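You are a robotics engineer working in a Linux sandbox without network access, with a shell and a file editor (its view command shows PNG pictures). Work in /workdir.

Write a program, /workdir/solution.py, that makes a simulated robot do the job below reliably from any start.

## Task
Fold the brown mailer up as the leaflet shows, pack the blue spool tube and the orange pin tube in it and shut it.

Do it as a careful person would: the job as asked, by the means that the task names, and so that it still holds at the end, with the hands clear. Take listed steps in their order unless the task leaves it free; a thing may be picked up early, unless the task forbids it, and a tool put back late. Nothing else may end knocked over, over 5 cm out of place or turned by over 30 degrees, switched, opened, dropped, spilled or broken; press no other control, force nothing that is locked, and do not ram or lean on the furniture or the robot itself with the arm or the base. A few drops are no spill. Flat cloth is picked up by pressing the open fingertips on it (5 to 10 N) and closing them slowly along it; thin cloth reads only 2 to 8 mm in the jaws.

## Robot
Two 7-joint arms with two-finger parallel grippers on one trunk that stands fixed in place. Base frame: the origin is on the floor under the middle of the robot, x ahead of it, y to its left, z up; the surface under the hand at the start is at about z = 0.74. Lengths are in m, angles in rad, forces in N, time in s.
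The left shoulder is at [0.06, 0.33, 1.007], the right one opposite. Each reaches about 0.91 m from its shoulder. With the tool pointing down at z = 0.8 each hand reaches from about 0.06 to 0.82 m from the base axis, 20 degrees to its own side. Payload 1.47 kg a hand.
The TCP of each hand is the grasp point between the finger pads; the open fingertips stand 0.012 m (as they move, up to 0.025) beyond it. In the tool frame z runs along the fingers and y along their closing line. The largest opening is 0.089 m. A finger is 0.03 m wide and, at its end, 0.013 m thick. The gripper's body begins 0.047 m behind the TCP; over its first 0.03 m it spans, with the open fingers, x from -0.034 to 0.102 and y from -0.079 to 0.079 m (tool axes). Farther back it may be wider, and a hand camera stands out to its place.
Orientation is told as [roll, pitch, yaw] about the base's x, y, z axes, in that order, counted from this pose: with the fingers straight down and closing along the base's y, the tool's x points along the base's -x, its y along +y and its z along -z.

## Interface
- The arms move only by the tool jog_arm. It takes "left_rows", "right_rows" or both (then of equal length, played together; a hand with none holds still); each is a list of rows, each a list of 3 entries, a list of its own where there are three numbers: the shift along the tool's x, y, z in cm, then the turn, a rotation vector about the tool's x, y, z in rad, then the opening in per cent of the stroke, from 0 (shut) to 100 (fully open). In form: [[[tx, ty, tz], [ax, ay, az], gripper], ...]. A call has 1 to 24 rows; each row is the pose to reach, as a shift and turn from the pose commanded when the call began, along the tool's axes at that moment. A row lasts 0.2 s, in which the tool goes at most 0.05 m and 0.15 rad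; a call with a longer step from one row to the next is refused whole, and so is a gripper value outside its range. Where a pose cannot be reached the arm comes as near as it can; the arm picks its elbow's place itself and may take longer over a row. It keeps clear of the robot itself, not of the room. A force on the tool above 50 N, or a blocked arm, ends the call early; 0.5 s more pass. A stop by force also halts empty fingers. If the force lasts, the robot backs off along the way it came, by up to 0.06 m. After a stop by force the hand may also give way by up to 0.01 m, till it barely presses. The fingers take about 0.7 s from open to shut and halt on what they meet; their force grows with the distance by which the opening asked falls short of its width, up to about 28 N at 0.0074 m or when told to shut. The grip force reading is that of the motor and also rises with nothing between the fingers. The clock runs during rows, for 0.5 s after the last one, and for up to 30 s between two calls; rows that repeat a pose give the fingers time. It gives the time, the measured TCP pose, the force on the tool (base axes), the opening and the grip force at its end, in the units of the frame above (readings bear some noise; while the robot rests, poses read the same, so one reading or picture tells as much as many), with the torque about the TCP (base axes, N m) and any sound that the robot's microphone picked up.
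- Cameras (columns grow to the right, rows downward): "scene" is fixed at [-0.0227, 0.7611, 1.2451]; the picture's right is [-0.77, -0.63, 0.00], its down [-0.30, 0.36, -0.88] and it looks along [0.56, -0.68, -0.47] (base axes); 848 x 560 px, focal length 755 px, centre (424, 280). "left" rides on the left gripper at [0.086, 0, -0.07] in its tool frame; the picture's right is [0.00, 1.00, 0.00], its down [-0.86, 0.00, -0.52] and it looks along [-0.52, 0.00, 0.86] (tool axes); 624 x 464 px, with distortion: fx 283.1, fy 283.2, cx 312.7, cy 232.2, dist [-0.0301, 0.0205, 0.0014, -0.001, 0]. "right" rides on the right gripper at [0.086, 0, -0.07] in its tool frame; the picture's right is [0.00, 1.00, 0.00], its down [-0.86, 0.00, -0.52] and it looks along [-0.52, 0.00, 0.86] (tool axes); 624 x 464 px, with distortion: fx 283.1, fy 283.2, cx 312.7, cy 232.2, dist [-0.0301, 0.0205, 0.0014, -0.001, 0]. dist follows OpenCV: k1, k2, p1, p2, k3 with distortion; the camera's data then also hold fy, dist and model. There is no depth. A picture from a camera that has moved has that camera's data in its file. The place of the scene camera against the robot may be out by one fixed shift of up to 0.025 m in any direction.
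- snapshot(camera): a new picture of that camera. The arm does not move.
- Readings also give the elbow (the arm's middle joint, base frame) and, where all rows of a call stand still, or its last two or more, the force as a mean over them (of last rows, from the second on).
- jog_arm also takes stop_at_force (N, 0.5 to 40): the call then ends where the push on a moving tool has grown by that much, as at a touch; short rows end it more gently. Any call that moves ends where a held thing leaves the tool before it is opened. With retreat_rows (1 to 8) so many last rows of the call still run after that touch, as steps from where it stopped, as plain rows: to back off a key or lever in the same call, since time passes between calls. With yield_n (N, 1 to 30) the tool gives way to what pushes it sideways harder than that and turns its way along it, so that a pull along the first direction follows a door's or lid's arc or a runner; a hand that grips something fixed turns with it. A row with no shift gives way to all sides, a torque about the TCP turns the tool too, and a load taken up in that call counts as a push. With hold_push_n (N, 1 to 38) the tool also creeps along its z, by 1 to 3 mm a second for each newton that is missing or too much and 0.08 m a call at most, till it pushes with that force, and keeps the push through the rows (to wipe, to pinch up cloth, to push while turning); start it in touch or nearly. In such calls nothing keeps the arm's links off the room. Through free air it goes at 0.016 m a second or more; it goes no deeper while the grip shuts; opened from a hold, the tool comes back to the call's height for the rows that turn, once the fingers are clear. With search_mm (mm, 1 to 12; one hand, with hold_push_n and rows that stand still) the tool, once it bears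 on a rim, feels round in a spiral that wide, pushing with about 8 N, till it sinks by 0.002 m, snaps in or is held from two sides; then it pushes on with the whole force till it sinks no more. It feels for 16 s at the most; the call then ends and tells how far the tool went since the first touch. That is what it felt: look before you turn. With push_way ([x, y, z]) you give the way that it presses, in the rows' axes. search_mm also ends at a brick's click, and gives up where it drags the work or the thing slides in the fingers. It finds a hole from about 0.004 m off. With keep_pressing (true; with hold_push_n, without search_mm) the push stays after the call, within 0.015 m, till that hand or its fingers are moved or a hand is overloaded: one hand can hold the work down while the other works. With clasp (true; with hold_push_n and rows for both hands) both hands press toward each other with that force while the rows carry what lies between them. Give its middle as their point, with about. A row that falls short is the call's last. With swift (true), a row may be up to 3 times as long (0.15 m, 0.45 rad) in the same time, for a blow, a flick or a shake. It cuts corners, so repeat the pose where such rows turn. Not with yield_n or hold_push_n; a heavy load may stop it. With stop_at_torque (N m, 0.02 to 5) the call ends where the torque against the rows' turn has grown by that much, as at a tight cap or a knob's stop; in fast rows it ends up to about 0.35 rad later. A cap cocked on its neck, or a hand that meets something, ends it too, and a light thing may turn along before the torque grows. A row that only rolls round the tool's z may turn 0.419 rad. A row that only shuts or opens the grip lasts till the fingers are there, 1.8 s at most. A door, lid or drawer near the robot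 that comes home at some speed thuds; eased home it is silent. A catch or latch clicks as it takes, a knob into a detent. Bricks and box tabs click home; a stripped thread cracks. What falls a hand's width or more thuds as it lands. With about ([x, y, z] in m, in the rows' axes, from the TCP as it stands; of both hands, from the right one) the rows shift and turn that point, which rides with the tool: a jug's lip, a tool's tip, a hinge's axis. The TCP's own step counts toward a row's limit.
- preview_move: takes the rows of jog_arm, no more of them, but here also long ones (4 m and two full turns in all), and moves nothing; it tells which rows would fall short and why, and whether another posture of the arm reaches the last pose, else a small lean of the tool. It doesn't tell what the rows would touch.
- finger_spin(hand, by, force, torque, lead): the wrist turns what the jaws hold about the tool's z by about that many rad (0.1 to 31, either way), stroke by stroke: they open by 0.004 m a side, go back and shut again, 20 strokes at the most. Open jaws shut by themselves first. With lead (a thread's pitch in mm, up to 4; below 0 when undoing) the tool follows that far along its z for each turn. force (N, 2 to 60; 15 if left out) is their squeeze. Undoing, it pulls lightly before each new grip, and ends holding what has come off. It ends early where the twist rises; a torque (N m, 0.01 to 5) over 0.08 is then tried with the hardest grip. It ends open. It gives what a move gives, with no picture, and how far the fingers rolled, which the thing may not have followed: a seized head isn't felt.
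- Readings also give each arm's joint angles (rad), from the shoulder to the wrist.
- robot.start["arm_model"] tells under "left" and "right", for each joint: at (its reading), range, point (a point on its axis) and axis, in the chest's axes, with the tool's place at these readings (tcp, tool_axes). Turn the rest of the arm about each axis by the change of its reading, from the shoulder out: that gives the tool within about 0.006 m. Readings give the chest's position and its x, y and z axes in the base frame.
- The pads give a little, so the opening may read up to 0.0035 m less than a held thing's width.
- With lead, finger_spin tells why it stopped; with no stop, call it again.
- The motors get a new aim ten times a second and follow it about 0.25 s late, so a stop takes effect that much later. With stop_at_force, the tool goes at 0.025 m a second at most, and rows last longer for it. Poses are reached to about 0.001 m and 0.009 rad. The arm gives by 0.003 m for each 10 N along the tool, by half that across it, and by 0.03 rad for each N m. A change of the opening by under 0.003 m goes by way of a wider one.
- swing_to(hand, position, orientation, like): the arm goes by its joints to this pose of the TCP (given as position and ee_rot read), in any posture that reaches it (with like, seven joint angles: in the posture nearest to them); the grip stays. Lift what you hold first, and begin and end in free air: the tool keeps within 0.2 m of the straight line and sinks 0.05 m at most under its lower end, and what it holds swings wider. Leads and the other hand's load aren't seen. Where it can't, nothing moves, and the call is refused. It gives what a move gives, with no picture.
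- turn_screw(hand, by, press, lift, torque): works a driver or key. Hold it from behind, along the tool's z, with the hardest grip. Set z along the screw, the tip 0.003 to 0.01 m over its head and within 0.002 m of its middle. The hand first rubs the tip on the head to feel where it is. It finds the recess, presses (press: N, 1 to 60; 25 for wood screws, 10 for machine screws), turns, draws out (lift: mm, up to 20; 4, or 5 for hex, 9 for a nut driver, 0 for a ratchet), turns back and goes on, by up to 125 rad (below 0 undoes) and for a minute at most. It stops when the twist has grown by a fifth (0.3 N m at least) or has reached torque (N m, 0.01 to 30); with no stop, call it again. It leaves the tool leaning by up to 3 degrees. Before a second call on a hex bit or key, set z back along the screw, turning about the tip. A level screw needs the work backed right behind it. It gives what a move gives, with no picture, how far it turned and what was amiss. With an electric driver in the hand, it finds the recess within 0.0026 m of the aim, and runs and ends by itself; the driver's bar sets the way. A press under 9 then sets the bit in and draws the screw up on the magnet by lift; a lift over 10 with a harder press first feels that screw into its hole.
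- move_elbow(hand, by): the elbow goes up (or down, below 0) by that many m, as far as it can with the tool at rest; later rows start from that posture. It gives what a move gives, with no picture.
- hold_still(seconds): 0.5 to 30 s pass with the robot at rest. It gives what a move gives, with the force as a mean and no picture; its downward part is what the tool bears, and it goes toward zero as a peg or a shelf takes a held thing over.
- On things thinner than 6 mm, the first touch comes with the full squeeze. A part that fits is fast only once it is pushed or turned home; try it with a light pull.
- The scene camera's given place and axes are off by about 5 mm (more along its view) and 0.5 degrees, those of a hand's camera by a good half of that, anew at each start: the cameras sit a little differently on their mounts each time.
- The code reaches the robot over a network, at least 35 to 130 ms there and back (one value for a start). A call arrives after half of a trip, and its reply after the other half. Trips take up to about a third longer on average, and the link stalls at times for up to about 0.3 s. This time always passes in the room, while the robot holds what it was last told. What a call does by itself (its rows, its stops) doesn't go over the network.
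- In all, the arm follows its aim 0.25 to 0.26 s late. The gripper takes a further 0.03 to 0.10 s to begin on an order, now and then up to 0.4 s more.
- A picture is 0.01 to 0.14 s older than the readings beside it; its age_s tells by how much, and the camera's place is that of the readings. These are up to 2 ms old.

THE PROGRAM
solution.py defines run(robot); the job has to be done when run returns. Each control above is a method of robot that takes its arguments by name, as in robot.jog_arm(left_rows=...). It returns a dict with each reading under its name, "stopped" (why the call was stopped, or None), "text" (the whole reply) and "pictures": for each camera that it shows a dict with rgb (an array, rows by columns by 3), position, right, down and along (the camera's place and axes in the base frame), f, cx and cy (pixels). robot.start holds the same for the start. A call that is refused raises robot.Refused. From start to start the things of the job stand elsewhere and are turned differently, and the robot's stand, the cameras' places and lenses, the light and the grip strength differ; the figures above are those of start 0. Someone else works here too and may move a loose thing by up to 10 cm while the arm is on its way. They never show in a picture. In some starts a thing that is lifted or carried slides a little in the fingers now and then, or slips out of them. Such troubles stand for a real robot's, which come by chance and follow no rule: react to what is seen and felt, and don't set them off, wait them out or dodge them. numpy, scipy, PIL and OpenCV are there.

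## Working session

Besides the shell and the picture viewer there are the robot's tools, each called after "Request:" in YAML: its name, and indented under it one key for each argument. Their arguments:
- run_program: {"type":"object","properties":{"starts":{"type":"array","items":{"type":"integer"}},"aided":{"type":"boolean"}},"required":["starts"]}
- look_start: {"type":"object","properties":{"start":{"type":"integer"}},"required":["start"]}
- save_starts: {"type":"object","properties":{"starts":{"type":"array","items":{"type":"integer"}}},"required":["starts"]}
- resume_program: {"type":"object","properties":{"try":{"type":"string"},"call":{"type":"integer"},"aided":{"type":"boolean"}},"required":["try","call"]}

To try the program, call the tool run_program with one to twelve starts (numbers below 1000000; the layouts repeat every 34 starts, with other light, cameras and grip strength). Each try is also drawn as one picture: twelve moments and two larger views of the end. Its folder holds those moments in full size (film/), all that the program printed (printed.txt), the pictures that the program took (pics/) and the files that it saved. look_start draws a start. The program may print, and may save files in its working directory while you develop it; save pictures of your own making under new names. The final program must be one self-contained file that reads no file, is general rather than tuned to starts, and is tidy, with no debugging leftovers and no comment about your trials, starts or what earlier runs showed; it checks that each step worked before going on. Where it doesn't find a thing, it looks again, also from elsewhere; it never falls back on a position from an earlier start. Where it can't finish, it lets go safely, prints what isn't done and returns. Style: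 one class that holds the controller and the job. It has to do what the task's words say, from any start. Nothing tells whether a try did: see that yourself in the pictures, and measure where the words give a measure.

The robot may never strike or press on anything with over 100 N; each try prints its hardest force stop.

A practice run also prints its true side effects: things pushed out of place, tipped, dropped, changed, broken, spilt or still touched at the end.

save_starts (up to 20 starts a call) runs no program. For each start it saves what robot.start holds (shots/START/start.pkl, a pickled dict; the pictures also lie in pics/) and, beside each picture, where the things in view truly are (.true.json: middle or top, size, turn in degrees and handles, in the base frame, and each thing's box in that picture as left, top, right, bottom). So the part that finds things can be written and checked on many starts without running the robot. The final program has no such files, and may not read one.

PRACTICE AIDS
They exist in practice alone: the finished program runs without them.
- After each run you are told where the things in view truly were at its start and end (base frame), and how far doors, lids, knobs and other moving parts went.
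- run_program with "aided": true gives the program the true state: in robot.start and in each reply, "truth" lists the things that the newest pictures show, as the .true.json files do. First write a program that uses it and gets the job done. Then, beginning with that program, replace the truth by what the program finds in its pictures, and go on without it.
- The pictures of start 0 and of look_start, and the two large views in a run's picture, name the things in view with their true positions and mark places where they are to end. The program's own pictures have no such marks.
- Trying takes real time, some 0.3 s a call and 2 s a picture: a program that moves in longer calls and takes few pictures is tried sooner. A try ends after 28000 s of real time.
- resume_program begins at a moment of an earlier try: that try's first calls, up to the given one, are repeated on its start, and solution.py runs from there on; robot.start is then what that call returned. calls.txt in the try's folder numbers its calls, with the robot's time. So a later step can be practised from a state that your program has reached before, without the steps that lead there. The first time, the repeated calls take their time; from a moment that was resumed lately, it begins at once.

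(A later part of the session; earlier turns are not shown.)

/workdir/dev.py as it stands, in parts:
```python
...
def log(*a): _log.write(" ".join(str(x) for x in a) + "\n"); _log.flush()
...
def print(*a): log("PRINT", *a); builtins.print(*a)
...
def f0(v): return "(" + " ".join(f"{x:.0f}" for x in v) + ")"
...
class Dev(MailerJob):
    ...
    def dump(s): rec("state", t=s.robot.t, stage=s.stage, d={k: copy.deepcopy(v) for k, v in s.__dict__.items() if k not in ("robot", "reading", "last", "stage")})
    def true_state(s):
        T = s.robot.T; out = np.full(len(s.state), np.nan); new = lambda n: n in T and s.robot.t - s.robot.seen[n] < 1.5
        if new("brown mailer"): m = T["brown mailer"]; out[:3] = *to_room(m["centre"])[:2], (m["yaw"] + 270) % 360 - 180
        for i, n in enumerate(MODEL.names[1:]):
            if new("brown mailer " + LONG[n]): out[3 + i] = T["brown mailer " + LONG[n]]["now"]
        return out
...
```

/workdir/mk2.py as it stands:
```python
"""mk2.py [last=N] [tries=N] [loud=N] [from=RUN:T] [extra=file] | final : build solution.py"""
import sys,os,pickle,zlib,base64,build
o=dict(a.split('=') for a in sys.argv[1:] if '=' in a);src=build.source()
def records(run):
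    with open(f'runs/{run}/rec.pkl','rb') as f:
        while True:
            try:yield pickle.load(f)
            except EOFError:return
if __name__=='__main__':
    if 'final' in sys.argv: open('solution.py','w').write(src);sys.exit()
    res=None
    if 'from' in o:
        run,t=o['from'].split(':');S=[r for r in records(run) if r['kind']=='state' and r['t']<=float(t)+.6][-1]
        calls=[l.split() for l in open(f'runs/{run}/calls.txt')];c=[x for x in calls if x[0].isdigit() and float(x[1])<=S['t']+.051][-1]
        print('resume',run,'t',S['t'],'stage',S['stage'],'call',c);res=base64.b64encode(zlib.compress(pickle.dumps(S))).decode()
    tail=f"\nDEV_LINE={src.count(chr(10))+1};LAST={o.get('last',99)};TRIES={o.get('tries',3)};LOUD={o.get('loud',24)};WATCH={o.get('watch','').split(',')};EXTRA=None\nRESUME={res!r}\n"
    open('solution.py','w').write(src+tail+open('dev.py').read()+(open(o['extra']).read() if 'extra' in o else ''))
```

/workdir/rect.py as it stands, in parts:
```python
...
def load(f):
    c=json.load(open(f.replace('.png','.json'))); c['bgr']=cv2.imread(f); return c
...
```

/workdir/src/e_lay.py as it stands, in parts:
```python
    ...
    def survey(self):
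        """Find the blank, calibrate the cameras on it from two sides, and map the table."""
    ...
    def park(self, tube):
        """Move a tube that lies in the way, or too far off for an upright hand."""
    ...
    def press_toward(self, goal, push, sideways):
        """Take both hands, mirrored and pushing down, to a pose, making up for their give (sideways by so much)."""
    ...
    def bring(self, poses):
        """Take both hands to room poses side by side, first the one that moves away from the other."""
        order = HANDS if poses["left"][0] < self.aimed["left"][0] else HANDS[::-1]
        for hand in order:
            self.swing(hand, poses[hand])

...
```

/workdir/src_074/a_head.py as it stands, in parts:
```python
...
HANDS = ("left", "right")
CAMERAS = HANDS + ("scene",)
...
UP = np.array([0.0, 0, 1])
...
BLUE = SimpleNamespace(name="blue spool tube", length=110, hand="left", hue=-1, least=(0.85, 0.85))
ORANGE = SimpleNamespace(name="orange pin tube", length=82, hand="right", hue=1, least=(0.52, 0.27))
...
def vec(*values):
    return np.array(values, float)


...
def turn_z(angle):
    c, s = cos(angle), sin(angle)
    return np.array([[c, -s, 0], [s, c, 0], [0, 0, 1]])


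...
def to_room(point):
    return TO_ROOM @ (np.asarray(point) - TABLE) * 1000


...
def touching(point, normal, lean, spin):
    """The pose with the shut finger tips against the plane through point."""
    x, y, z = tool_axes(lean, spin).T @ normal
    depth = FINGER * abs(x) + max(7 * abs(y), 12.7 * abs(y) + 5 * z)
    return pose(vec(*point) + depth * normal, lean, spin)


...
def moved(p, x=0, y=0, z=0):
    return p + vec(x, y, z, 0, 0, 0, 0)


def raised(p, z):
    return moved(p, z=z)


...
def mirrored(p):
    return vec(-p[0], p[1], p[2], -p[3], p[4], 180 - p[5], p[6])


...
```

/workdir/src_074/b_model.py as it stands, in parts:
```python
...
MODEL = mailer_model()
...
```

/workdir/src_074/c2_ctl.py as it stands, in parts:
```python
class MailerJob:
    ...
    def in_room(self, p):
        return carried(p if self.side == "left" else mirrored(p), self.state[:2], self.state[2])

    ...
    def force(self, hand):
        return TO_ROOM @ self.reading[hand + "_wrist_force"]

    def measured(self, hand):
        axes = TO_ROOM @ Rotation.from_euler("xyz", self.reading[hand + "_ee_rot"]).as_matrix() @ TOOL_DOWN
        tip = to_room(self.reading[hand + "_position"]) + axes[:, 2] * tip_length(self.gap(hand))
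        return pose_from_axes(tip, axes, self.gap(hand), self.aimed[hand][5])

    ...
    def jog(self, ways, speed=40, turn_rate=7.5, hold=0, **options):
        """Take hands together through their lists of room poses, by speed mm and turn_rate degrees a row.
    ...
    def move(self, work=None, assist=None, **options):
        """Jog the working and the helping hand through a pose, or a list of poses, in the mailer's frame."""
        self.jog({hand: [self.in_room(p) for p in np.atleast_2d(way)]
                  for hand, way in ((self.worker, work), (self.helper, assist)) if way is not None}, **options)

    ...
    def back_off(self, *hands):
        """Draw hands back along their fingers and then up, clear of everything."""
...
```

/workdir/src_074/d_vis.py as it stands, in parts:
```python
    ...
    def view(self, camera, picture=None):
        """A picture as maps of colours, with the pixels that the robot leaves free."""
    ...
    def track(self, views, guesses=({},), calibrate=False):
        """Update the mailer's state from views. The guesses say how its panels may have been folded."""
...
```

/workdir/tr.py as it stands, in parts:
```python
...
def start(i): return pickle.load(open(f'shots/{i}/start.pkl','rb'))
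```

```bash
cd /workdir; for s in 0 22 14; do grep -m3 "B(" runs/075_start$s/log.txt | cut -c1-200; python3 - <<EOF
import json,glob
for f in glob.glob('shots/$s/pics/*scene*.true.json'):
    d=json.load(open(f))
    d=d if isinstance(d,list) else d.get('things',d)
    for t in d:
        if 'leaf' in t['name'] or t['name'] in ('mailer',) or 'mailer' in t['name']: print(str(t)[:420])
EOF
done; cat dev.py | head -80
```

```text
t21 SUNK 43 B(-125 456 -12)  lF(-1 0 0) T0.1 (146 -6) z219.7 a-0 rF(0 1 0) T0.0 (146 56) z219.5 a0
t108 SUNK 46 B(-99 462 -5)  lF(-0 -1 0) T0.0 (151 5) z219.8 a0 rF(0 0 0) T0.0 (148 31) z219.4 a0
t130 SUNK 46 B(-99 462 -5)  lF(0 1 -1) T0.0 (151 6) z219.6 a-0 rF(0 0 -0) T0.0 (148 31) z219.8 a0
{'name': 'brown mailer', 'centre': [0.44, 0.126, 0.742], 'size': [0.176, 0.103, 0.003], 'yaw': -102.0, 'tilt': 0, 'foot_top_z': [0.74, 0.744], 'box': [391, 304, 556, 391]}
{'name': 'brown mailer inside', 'top': [0.444, 0.125, 0.743], 'size': [0.132, 0.076], 'yaw': -102.0}
{'name': 'brown mailer left inner wall', 'centre': [0.478, 0.305, 0.742], 'handles': [[0.482, 0.326, 0.742]], 'moves': 'turns', 'axis': [0.98, -0.2, 0.0], 'pivot': [0.472, 0.277, 0.742], 'now': 0.1, 'shut_open': [90.0, 0.0], 'box': [304, 371, 397, 431]}
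{'name': 'brown mailer left wall top', 'centre': [0.471, 0.273, 0.742], 'moves': 'turns', 'axis': [0.98, -0.2, 0.0], 'pivot': [0.47, 0.27, 0.742], 'now': -0.2, 'shut_open': [90.0, 0.0], 'box': [347, 369, 402, 414]}
{'name': 'brown mailer right inner wall', 'centre': [0.403, -0.053, 0.742], 'handles': [[0.399, -0.074, 0.742]], 'moves': 'turns', 'axis': [-0.98, 0.2, 0.0], 'pivot': [0.409, -0.025, 0.742], 'now': 0.1, 'shut_open': [90.0, 0.0], 'box': [534, 278, 615, 319]}
{'name': 'brown mailer left outer wall', 'centre': [0.464, 0.241, 0.742], 'moves': 'turns', 'axis': [0.98, -0.2, 0.0], 'pivot': [0.458, 0.212, 0.742], 'now': -0.4, 'shut_open': [90.0, 0.0], 'box': [348, 350, 447, 413]}
{'name': 'brown mailer right wall top', 'centre': [0.409, -0.022, 0.742], 'moves': 'turns', 'axis': [-0.98, 0.2, 0.0], 'pivot': [0.41, -0.018, 0.742], 'now': 0.1, 'shut_open': [90.0, 0.0], 'box': [531, 290, 589, 320]}
{'name': 'brown mailer right back ear', 'centre': [0.496, 0.004, 0.742], 'handles': [[0.489, -0.012, 0.742]], 'moves': 'turns', 'axis': [-0.98, 0.2, 0.0], 'pivot': [0.503, 0.026, 0.741], 'now': 0.8, 'shut_open': [90.0, 0.0], 'box': [468, 283, 517, 305]}
{'name': 'brown mailer right outer wall', 'centre': [0.416, 0.01, 0.741], 'moves': 'turns', 'axis': [-0.98, 0.2, 0.0], 'pivot': [0.422, 0.039, 0.741], 'now': 0.4, 'shut_open': [90.0, 0.0], 'box': [498, 290, 588, 337]}
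{'name': 'brown mailer left front ear', 'centre': [0.384, 0.247, 0.742], 'handles': [[0.392, 0.263, 0.742]], 'moves': 'turns', 'axis': [0.98, -0.2, 0.0], 'pivot': [0.378, 0.226, 0.742], 'now': -0.0, 'shut_open': [90.0, 0.0], 'box': [419, 390, 484, 426]}
{'name': 'brown mailer left back ear', 'centre': [0.54, 0.215, 0.742], 'handles': [[0.54, 0.232, 0.742]], 'moves': 'turns', 'axis': [0.98, -0.2, 0.0], 'pivot': [0.538, 0.192, 0.742], 'now': -0.0, 'shut_open': [90.0, 0.0], 'box': [341, 330, 391, 362]}
{'name': 'brown mailer right lid wing', 'centre': [0.577, -0.004, 0.742], 'handles': [[0.583, -0.026, 0.742]], 'moves': 'turns', 'axis': [-0.98, 0.2, -0.01], 'pivot': [0.58, 0.018, 0.742], 'now': 0.5, 'shut_open': [90.0, 0.0], 'box': [421, 260, 469, 290]}
{'name': 'brown mailer right front ear', 'centre': [0.34, 0.037, 0.742], 'handles': [[0.341, 0.019, 0.742]], 'moves': 'turns', 'axis': [-0.98, 0.2, 0.0], 'pivot': [0.343, 0.059, 0.742], 'now': 0.6, 'shut_open': [90.0, 0.0], 'box': [556, 326, 605, 357]}
{'name': 'brown mailer back wall', 'centre': [0.52, 0.109, 0.742], 'moves': 'turns', 'axis': [-0.2, -0.98, 0.0], 'pivot': [0.491, 0.115, 0.742], 'now': -0.0, 'shut_open': [90.0, 0.0], 'box': [364, 288, 495, 349]}
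t16 SUNK 37 B(-183 482 -30)  lF(0 1 -0) T0.0 (75 -45) z219.7 a-0 rF(1 0 -1) T0.0 (185 105) z220.0 a0
t75 SUNK 47 B(-125 482 -14)  lF(1 0 0) T0.0 (140 -35) z220.3 a-0 rF(-0 0 0) T0.0 (151 37) z219.5 a0
t96 SUNK 47 B(-119 483 -13)  lF(0 0 -0) T0.0 (147 -34) z220.4 a0 rF(-1 -0 -0) T0.0 (145 33) z220.0 a0
{'name': 'brown mailer', 'centre': [0.474, 0.183, 0.742], 'size': [0.176, 0.103, 0.003], 'yaw': -119.0, 'tilt': 1, 'foot_top_z': [0.74, 0.745], 'box': [283, 312, 436, 409]}
{'name': 'brown mailer inside', 'top': [0.477, 0.181, 0.744], 'size': [0.132, 0.076], 'yaw': -119.0}
{'name': 'brown mailer right back ear', 'centre': [0.491, 0.051, 0.742], 'handles': [[0.48, 0.038, 0.742]], 'moves': 'turns', 'axis': [-0.87, 0.49, 0.0], 'pivot': [0.504, 0.069, 0.742], 'now': 0.9, 'shut_open': [90.0, 0.0], 'box': [343, 290, 391, 313]}
{'name': 'brown mailer right lid wing', 'centre': [0.566, 0.019, 0.742], 'handles': [[0.565, -0.004, 0.742]], 'moves': 'turns', 'axis': [-0.87, 0.49, 0.0], 'pivot': [0.575, 0.039, 0.742], 'now': 0.6, 'shut_open': [90.0, 0.0], 'box': [292, 273, 343, 302]}
{'name': 'brown mailer right inner wall', 'centre': [0.385, 0.023, 0.742], 'handles': [[0.375, 0.005, 0.742]], 'moves': 'turns', 'axis': [-0.87, 0.49, 0.0], 'pivot': [0.399, 0.049, 0.742], 'now': 0.1, 'shut_open': [90.0, 0.0], 'box': [406, 277, 481, 315]}
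{'name': 'brown mailer right wall top', 'centre': [0.4, 0.051, 0.742], 'moves': 'turns', 'axis': [-0.87, 0.49, 0.0], 'pivot': [0.402, 0.054, 0.742], 'now': 0.1, 'shut_open': [90.0, 0.0], 'box': [403, 293, 461, 316]}
{'name': 'brown mailer right outer wall', 'centre': [0.416, 0.08, 0.742], 'moves': 'turns', 'axis': [-0.87, 0.49, 0.0], 'pivot': [0.431, 0.106, 0.741], 'now': 0.7, 'shut_open': [90.0, 0.0], 'box': [376, 294, 462, 337]}
{'name': 'brown mailer back wall', 'centre': [0.545, 0.144, 0.742], 'moves': 'turns', 'axis': [-0.49, -0.87, -0.01], 'pivot': [0.519, 0.158, 0.742], 'now': -0.0, 'shut_open': [90.0, 0.0], 'box': [251, 300, 373, 374]}
{'name': 'brown mailer lid', 'centre': [0.614, 0.105, 0.743], 'moves': 'turns', 'axis': [-0.49, -0.87, -0.01], 'pivot': [0.57, 0.13, 0.742], 'now': 0.2, 'shut_open': [90.0, 0.0], 'box': [205, 282, 338, 354]}
{'name': 'brown mailer right front ear', 'centre': [0.352, 0.128, 0.742], 'handles': [[0.347, 0.111, 0.742]], 'moves': 'turns', 'axis': [-0.87, 0.49, 0.0], 'pivot': [0.361, 0.149, 0.742], 'now': 0.8, 'shut_open': [90.0, 0.0], 'box': [436, 323, 480, 352]}
{'name': 'brown mailer tuck flap', 'centre': [0.68, 0.069, 0.744], 'handles': [[0.696, 0.06, 0.744]], 'moves': 'turns', 'axis': [-0.49, -0.87, -0.01], 'pivot': [0.657, 0.081, 0.743], 'now': 1.7, 'shut_open': [90.0, 0.0], 'box': [201, 275, 286, 327]}
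{'name': 'brown mailer front wall', 'centre': [0.403, 0.222, 0.742], 'moves': 'turns', 'axis': [0.49, 0.87, 0.01], 'pivot': [0.429, 0.208, 0.742], 'now': -0.0, 'shut_open': [90.0, 0.0], 'box': [349, 338, 473, 427]}
{'name': 'leaflet', 'centre': [0.782, 0.045, 0.873], 'size': [0.42, 0.193, 0.265], 'yaw': -101.0, 'tilt': 0, 'foot_top_z': [0.74, 1.005], 'box': [0, 72, 299, 386]}
{'name': 'brown mailer left front ear', 'centre': [0.456, 0.316, 0.743], 'handles': [[0.468, 0.329, 0.744]], 'moves': 'turns', 'axis': [0.87, -0.49, 0.0], 'pivot': [0.444, 0.297, 0.743], 'now': -0.0, 'shut_open': [90.0, 0.0], 'box': [325, 407, 388, 445]}
t14 SUNK 22 B(27 492 2)  lF(-1 0 -0) T0.0 (149 2) z219.6 a0 rF(-0 0 -1) T0.0 (151 -7) z220.3 a0
t58 SUNK 22 B(27 492 2)  lF(0 -1 0) T0.0 (148 3) z220.3 a0 rF(1 -1 -0) T0.0 (150 -7) z219.8 a-0
t86 18.0 B(29 501 3) L(72 835 3) fl 27 27 lF(2 10 20) T0.0 (99 213) z0.1 a-9 rF(2 11 19) T0.1 (105 211) z0.1 a-9
{'name': 'brown mailer', 'centre': [0.492, -0.027, 0.742], 'size': [0.176, 0.103, 0.003], 'yaw': -88.0, 'tilt': 1, 'foot_top_z': [0.74, 0.745], 'box': [343, 285, 461, 364]}
{'name': 'brown mailer inside', 'top': [0.496, -0.027, 0.744], 'size': [0.132, 0.076], 'yaw': -88.0}
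{'name': 'brown mailer left inner wall', 'centre': [0.485, 0.155, 0.742], 'handles': [[0.484, 0.177, 0.742]], 'moves': 'turns', 'axis': [1.0, 0.04, 0.0], 'pivot': [0.486, 0.127, 0.742], 'now': 0.1, 'shut_open': [90.0, 0.0], 'box': [311, 384, 416, 429]}
{'name': 'brown mailer left wall top', 'centre': [0.487, 0.123, 0.742], 'moves': 'turns', 'axis': [1.0, 0.04, 0.0], 'pivot': [0.487, 0.12, 0.742], 'now': 0.1, 'shut_open': [90.0, 0.0], 'box': [327, 381, 417, 395]}
{'name': 'brown mailer left front ear', 'centre': [0.409, 0.077, 0.742], 'handles': [[0.412, 0.094, 0.742]], 'moves': 'turns', 'axis': [1.0, 0.04, 0.0], 'pivot': [0.407, 0.054, 0.742], 'now': 1.2, 'shut_open': [90.0, 0.0], 'box': [427, 362, 483, 390]}
{'name': 'brown mailer left outer wall', 'centre': [0.488, 0.09, 0.742], 'moves': 'turns', 'axis': [1.0, 0.04, 0.0], 'pivot': [0.489, 0.061, 0.741], 'now': 0.8, 'shut_open': [90.0, 0.0], 'box': [325, 353, 432, 394]}
{'name': 'brown mailer left back ear', 'centre': [0.568, 0.083, 0.742], 'handles': [[0.563, 0.1, 0.742]], 'moves': 'turns', 'axis': [1.0, 0.04, 0.0], 'pivot': [0.571, 0.061, 0.742], 'now': 0.6, 'shut_open': [90.0, 0.0], 'box': [292, 346, 342, 374]}
{'name': 'brown mailer front wall', 'centre': [0.412, -0.031, 0.742], 'moves': 'turns', 'axis': [-0.04, 1.0, -0.01], 'pivot': [0.441, -0.029, 0.742], 'now': -0.0, 'shut_open': [90.0, 0.0], 'box': [433, 294, 504, 369]}
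{'name': 'brown mailer left lid wing', 'centre': [0.649, 0.077, 0.742], 'handles': [[0.658, 0.098, 0.742]], 'moves': 'turns', 'axis': [1.0, 0.04, 0.0], 'pivot': [0.648, 0.056, 0.742], 'now': 0.6, 'shut_open': [90.0, 0.0], 'box': [220, 335, 296, 362]}
{'name': 'brown mailer back wall', 'centre': [0.574, -0.024, 0.742], 'moves': 'turns', 'axis': [0.04, -1.0, 0.01], 'pivot': [0.544, -0.025, 0.742], 'now': -0.0, 'shut_open': [90.0, 0.0], 'box': [295, 283, 384, 353]}
{'name': 'brown mailer right front ear', 'centre': [0.417, -0.138, 0.743], 'handles': [[0.422, -0.155, 0.744]], 'moves': 'turns', 'axis': [-1.0, -0.04, 0.0], 'pivot': [0.414, -0.115, 0.743], 'now': -0.0, 'shut_open': [90.0, 0.0], 'box': [462, 278, 504, 297]}
{'name': 'brown mailer right inner wall', 'centre': [0.5, -0.21, 0.744], 'handles': [[0.5, -0.232, 0.744]], 'moves': 'turns', 'axis': [-1.0, -0.04, 0.0], 'pivot': [0.499, -0.181, 0.743], 'now': -0.0, 'shut_open': [90.0, 0.0], 'box': [399, 250, 471, 271]}
{'name': 'brown mailer right wall top', 'centre': [0.498, -0.178, 0.743], 'moves': 'turns', 'axis': [-1.0, -0.04, 0.0], 'pivot': [0.498, -0.175, 0.743], 'now': -0.1, 'shut_open': [90.0, 0.0], 'box': [398, 266, 467, 273]}
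{'name': 'brown mailer right outer wall', 'centre': [0.497, -0.145, 0.743], 'moves': 'turns', 'axis': [-1.0, -0.04, 0.0], 'pivot': [0.496, -0.116, 0.743], 'now': -0.4, 'shut_open': [90.0, 0.0], 'box': [385, 267, 469, 293]}


# ---------------------------------------------------------------- development wrapper
import pickle, time, traceback, sys, copy, builtins
np.set_printoptions(precision=1, suppress=True, linewidth=220)
_log = open("log.txt", "w"); _rec = open("rec.pkl", "wb")
def log(*a): _log.write(" ".join(str(x) for x in a) + "\n"); _log.flush()
def rec(kind, **d): pickle.dump(dict(kind=kind, **d), _rec); _rec.flush()
def print(*a): log("PRINT", *a); builtins.print(*a)
LONG = {"front": "front wall", "back": "back wall", "lid": "lid", "flap": "tuck flap"}
for _s in HANDS:
    LONG.update({f"{_s} {a}": f"{_s} {b}" for a, b in (("front ear", "front ear"), ("back ear", "back ear"), ("wing", "lid wing"), ("outer", "outer wall"), ("top", "wall top"), ("inner", "inner wall"))})
SHORT = dict(zip(MODEL.names[1:], "fw bw lid tuck lfe lbe lw lo lt li rfe rbe rw ro rt ri".split()))
def f1(v): return "(" + " ".join(f"{x:.1f}" for x in v) + ")"
def f0(v): return "(" + " ".join(f"{x:.0f}" for x in v) + ")"
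def where():
    f = sys._getframe(); n = []
    while f:
        if f.f_lineno < DEV_LINE and "solution" in f.f_code.co_filename + "solution" and f.f_globals.get("DEV_LINE") and f.f_code.co_name not in ("jog", "move", "swing", "reach", "<lambda>", "<listcomp>", "wait", "_move", "ease", "_ease", "bring", "bear_down"):
            n.append(f"{f.f_code.co_name}:{f.f_lineno}")
        f = f.f_back
    return (n + ["?"])[0]
class Spy:
    def __init__(s, robot): s.r = robot; s.start = robot.start; s.Refused = robot.Refused; s.t = robot.start["t"]; s.T = {}; s.seen = {}; s.truth(robot.start)
    def truth(s, r):
        t = r.get("truth") or []
        if isinstance(t, dict): t = t.get("things", [])
        for x in t: s.T[x["name"]] = x; s.seen[x["name"]] = s.t
    def __getattr__(s, name):
        def call(**kw):
            try: r = getattr(s.r, name)(**kw)
            except s.Refused as e: log("  REFUSED", name, where(), str(e)[:200]); raise
            s.t = r.get("t", s.t)
            if name == "snapshot": s.truth(r); return r
            if name == "preview_move": return r
            F = {h: TO_ROOM @ r[h + "_wrist_force"] for h in HANDS}
            extra = [l[:150] for l in r["text"].split("\n") if l and not l.startswith(("t:", "left_", "right_", "chest", "left joints", "right joints", "hardest", "stops so"))]
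            rec("call", name=name, at=where(), kw=kw, r={k: v for k, v in r.items() if k not in ("pictures", "truth", "arm_model")}, side=s.job.side, state=s.job.state.copy())
            if extra or r["stopped"] or max(np.linalg.norm(f) for f in F.values()) > LOUD:
                log(f"   {s.t:.0f} {where()}", *(f"{h[0]}F{f0(F[h])} g{1000*r[h+'_finger_gap']:.1f}" for h in HANDS), r["stopped"] or "", *extra)
            return r
        return call
KEEP = "state".split()
class Dev(MailerJob):
    stage = 0; last = None
    def dump(s): rec("state", t=s.robot.t, stage=s.stage, d={k: copy.deepcopy(v) for k, v in s.__dict__.items() if k not in ("robot", "reading", "last", "stage")})
    def true_state(s):
        T = s.robot.T; out = np.full(len(s.state), np.nan); new = lambda n: n in T and s.robot.t - s.robot.seen[n] < 1.5
        if new("brown mailer"): m = T["brown mailer"]; out[:3] = *to_room(m["centre"])[:2], (m["yaw"] + 270) % 360 - 180
        for i, n in enumerate(MODEL.names[1:]):
            if new("brown mailer " + LONG[n]): out[3 + i] = T["brown mailer " + LONG[n]]["now"]
        return out
    def report(s, tag):
        t = s.true_state(); d = s.state - t; d[2] = wrap(d[2]); tilt = s.robot.T.get("brown mailer", {}).get("tilt")
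        log(f"  {tag} {s.robot.t:.0f} {f1(s.state[:3])} err{f1(d[:3])}" + (f" tilt{tilt}" if tilt else ""), f"sh{s.last.share:.2f}" if s.last else "",
            *(f"{SHORT[n]}={a:.0f}" + (f"/{b:.0f}" if abs(a - b) > 2.5 else "?" if np.isnan(b) and s.robot.T else "") for n, a, b in zip(MODEL.names[1:], s.state[3:], t[3:])
              if abs(a - b) > 2.5 or not (abs(a) < 2.5 or abs(a - 90) < 2.5)))
        rec("truth", t=s.robot.t, est=s.state.copy(), true=t)
    def fit(s, *a, **k): s.last = MailerJob.fit(s, *a, **k); return s.last
    def view(s, camera, picture=None):
        picture = picture or s.robot.snapshot(camera=camera)["pictures"][camera]
        rec("view", t=s.robot.t, camera=camera, at=where(), meta={k: v for k, v in picture.items() if k != "rgb"}, key=int(picture["rgb"].astype(np.int64).sum()),
            reading={k: v for k, v in s.reading.items() if k not in ("pictures", "truth", "arm_model", "text")}, aimed=dict(s.aimed), mounts=s.mounts.copy(), tint=dict(s.tint),
            true=s.true_state(), things={k: v for k, v in s.robot.T.items() if "tube" in k})
        v = MailerJob.view(s, camera, picture); v.key = int(picture["rgb"].astype(np.int64).sum()); return v
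    def track(s, views, guesses=({},), calibrate=False, **k):
        rec("track", t=s.robot.t, keys=[v.key for v in views], guesses=guesses, state=s.state.copy(), side=s.side, mounts=s.mounts.copy(), true=s.true_state(), calibrate=calibrate)
        try: return MailerJob.track(s, views, guesses, calibrate, **k)
        except Setback: log("  TRACK FAILED"); raise
        finally: s.report("track")
    def tube_in(s, views, tube, perched=False):
        rec("tube", t=s.robot.t, keys=[v.key for v in views], name=tube.name, perched=perched, state=s.state.copy(), mounts=s.mounts.copy(), true=s.robot.T.get(tube.name))
        p = MailerJob.tube_in(s, views, tube, perched); t = s.robot.T.get(tube.name)
        true = np.r_[to_room(t["centre"])[:2], t["yaw"] + 90, to_room(t["centre"])[2] - 13, 0] if t else np.full(5, np.nan)
        d = None if p is None else p - true
        if d is not None: d[2] = wrap(d[2], 180)
        log(f"  tube {tube.name[:4]} {s.robot.t:.0f}", "".join(v.camera[0] for v in views), f0(true) if p is None else f0(p), "NONE" if p is None else "err" + f1(d), f"tilt{t['tilt']}" if t and t.get("tilt") else "")
        return p
    def achieve(s, what, done, step, check, tries=3):
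        def step2():
```

```bash
cd /workdir; grep -n "wing\|flap" src/b_model.py | head; sed -n '/def achieve/,$p' dev.py | head -40; cat f.sed
```

```text
11:    wing = [(1.5, 0), (3, 8.5), (13.5, 25), (32, 41.7), (45, 49.8), (75.5, 49.8), (93, 0)]
17:        "flap": ("lid", (0, 99.4), 0, both_halves((71.8, 0), (71.6, 33), (66, 45.3), (55, 52.6))),
21:                                         ("back ear", "back", 85 * k, ear), ("wing", "lid", 77 * k, wing)):
    def achieve(s, what, done, step, check, tries=3):
        def step2():
            s.dump(); log(f"> {getattr(step, '__qualname__', '').replace('MailerJob.', '').replace('.<locals>.step', '')} {s.side[0]} {s.robot.t:.0f}")
            try: step()
            except Setback as e: log("  SETBACK", str(e)[:150]); raise
        def check2(): check(); s.dump()
        return MailerJob.achieve(s, what, done, step2, check2, min(tries, TRIES) if tries <= 3 else tries)
    def move(s, *a, **k):
        MailerJob.move(s, *a, **k); w = where()
        if w.split(":")[0] in WATCH and s.robot.T:
            for c in ("scene", s.helper): s.robot.snapshot(camera=c)
            t = s.true_state(); d = t[:3] - s.state[:3]; g = lambda n: t[s.panel(n) + 2]
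            names = ("lid", "flap", "left wing", "right wing") if s.stage > 6 else ("outer", "top", "inner", "back", "front")
            log(f"  watch {s.robot.t:.0f} {w} d{f0(d)}", f0([g(n) for n in names]), *(f"F{f0(turn_z(-s.state[2]) @ s.force(h))}" for h in (s.worker, s.helper)), f"g{s.gap(s.worker):.1f}")
    def map_table(s, *a):
        s.report("survey"); MailerJob.map_table(s, *a); log("  edge", s.edge, "sides", s.sides, "home", s.home, "mounts", *map(f1, s.mounts))
    def stages(s):
        def wrapped(i, name, stage):
            def go():
                s.stage = i; s.dump(); log(f"== {i} {name} t={s.robot.t:.0f} real={time.time() - T0:.0f}"); stage()
            return name, go
        return [wrapped(i, *x) for i, x in enumerate(MailerJob.stages(s))][s.stage:LAST + 1]
T0 = time.time()
def run(robot):
    spy = Spy(robot); job = spy.job = Dev(spy)
    if RESUME:
        import zlib, base64
        d = pickle.loads(zlib.decompress(base64.b64decode(RESUME))); job.__dict__.update(d["d"]); job.stage = d["stage"]
    try:
        EXTRA(job) if EXTRA else job.run()
    except Exception:
        log(traceback.format_exc()); builtins.print("CRASH", traceback.format_exc()[-300:])
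    job.dump(); log(f"== end t={spy.t:.0f} real={time.time() - T0:.0f}")
s/ [lr][tio]=90\/[0-9]*//g; s/ [lr][fb]e=90[?\/][0-9]*//g; s/; the commanded pose is now.*//; s/stopped in row/row/; s/the held thing left the tool/LEFT/; s/  watch//; s/tuck_flap://; s/press_lid:/P/; s/the force on the tool passed its limit at//; s/(the readings are.*//
```

```bash
cd /workdir; cat > x10.py <<'EOF'

def _truth(s):
    L = s.robot.T.get("leaflet"); t = s.true_state()
    if not (L and s.robot.t - s.robot.seen["leaflet"] < .3): return t, None, None, L
    c = to_room(L["centre"]); a = L["yaw"] + 90
    foot = c[:2] + turn_z(a)[:2, :2] @ (0, -96.5); D = lambda p: (turn_z(-a)[:2, :2] @ (t[:2] + turn_z(t[2])[:2, :2] @ p - foot))[1]
    return t, np.r_[c, a], (D((-55, 262)), D((55, 262))), L
def _leaf(s, tag=""):
    t, c, d, L = _truth(s); T = s.robot.T
    txt = "" if c is None else "L" + f0(c[[0, 1, 3]]) + " h%.0f/%.0f k%s" % (1000 * L["foot_top_z"][0] - 740, 1000 * L["foot_top_z"][1] - 1005, L["tilt"]) + " fl %.0f %.0f" % d
    def hand(h):
        m = s.measured(h); k = 1 if h == "right" else -1
        return f"{f0(s.force(h) @ turn_z(s.state[2]) * (k, 1, 1))} T{abs(s.reading[h + '_wrist_torque'][1]):.1f} z{m[2] - touching((0, 0, 0), UP, m[3:5], m[5])[2]:.1f} a{m[4]:.0f}"
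    g = lambda n: t[MODEL.names.index(n) + 2]
    log(f"t{s.robot.t:.0f} {tag}", txt, "tk%.0f lid%.0f w%.0f/%.0f pz%.0f" % (g("flap"), g("lid"), g("left wing"), g("right wing"), 1000 * T.get("brown mailer tuck flap", {"pivot": [0, 0, 0]})["pivot"][2] - 740), *([] if "SUNK" in tag else map(hand, HANDS)))
VARIANTS = {
 "A": dict(lx=(-2, -4), spin=(112, 106), push=20, dither=4, strain=2.2, root=(111, 109)),
 "B": dict(lx=(-2, -4), spin=(110, 108), push=31, dither=0, strain=2.5, root=(111, 109)),
 "C": dict(lx=(-2, -4), spin=(110, 108), push=25, dither=2, strain=1.5, root=(111, 109)),
 "D": dict(lx=(-10, -4), spin=(110, 108), push=25, dither=2, strain=2.2, root=(111, 109)),
}
def _pry(s):
    s.side = "left"; V = s.variant
    sunk = min(s.sunk(), 47)
    entry = np.interp(sunk, (25, 40), (125, 146))
    way = np.array([touching((-out, 258 - sunk - before, 0), UP, lean, spin) for out, before, lean, spin in (
        (entry, 17, (9, -28), 109), (entry, 3, (9, -28), 109), (120, -3, (9, -28), 109),
        (V["root"][0], 9, (V["lx"][0], -11), V["spin"][0]), (V["root"][1], 47, (V["lx"][1], 5), V["spin"][1]), (V["root"][1], 75, (-4, 5), V["spin"][1]))])
    above = moved(way[0], 0, -30, 110)
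    s.bring({"left": s.in_room(above), "right": s.in_room(mirrored(above))})
    s.track([s.view(camera) for camera in CAMERAS])
    s.move(raised(way[0], 20), mirrored(raised(way[0], 20)))
    marks, progress = (0, 3, 12, 22, 34, 38), 0
    down = [raised(way[0], height) for height in (7, 7, -6)]
    s.move(down, list(map(mirrored, down)), speed=10, hold=1)
    try:
        for step in range(120):
            goal = vec(*(np.interp(progress, marks, column) for column in way.T))
            rocking = progress > marks[3]
            goal[5] += V["dither"] * rocking * (-1) ** step
            s.press_toward(goal, np.interp(progress, (0, 4, 20, 24, 33, 36), (8, 17, 18, V["push"], V["push"], 15)), 5 if rocking else 12)
            if progress in (12, 17) or progress >= 22:
                for c in ("scene", "left")[:1 + (step % 3 == 0)]: s.robot.snapshot(camera=c)
                _leaf(s, "%.1f" % progress)
            if any(p[2] > touching(2.2 * UP, UP, p[3:5], p[5])[2] for p in map(s.measured, HANDS)) or progress >= marks[-1]: break
            strain = max(abs(s.reading[hand + "_wrist_torque"][1]) for hand in HANDS)
            progress += np.clip(V["strain"] - strain, -0.5, 1)
    except Setback as e:
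        s.robot.snapshot(camera="scene"); _leaf(s, "STOP %.1f" % progress)
    s.jog({hand: [s.measured(hand), moved(s.measured(hand), 0, -15, 25)] for hand in HANDS}, speed=10)
    s.back_off(*HANDS)
def EXTRA(s):
    name = sorted(VARIANTS)[int(s.robot.start["pictures"]["scene"]["rgb"].astype(np.int64).sum()) % len(VARIANTS)]
    s.variant = VARIANTS[name]; log("VARIANT", name)
    s.survey()
    for tube in (BLUE, ORANGE): s.park(tube)
    for _ in range(5):
        before = vec(s.sunk(), s.state[2]); s.survey()
        if (abs(before - (s.sunk(), s.state[2])) < (4, 1.5)).all(): break
    _leaf(s, "SUNK %.0f" % s.sunk()); s.dump()
    try: _pry(s)
    except Setback as e: log("SETBACK", e); s.back_off(*HANDS)
    s.survey(); _leaf(s, "SUNK %.0f" % s.sunk()); print("dev", name, s.sunk())
EOF
python3 mk2.py extra=x10.py loud=60; python3 -c "import solution"
```

```text
(no output)
```

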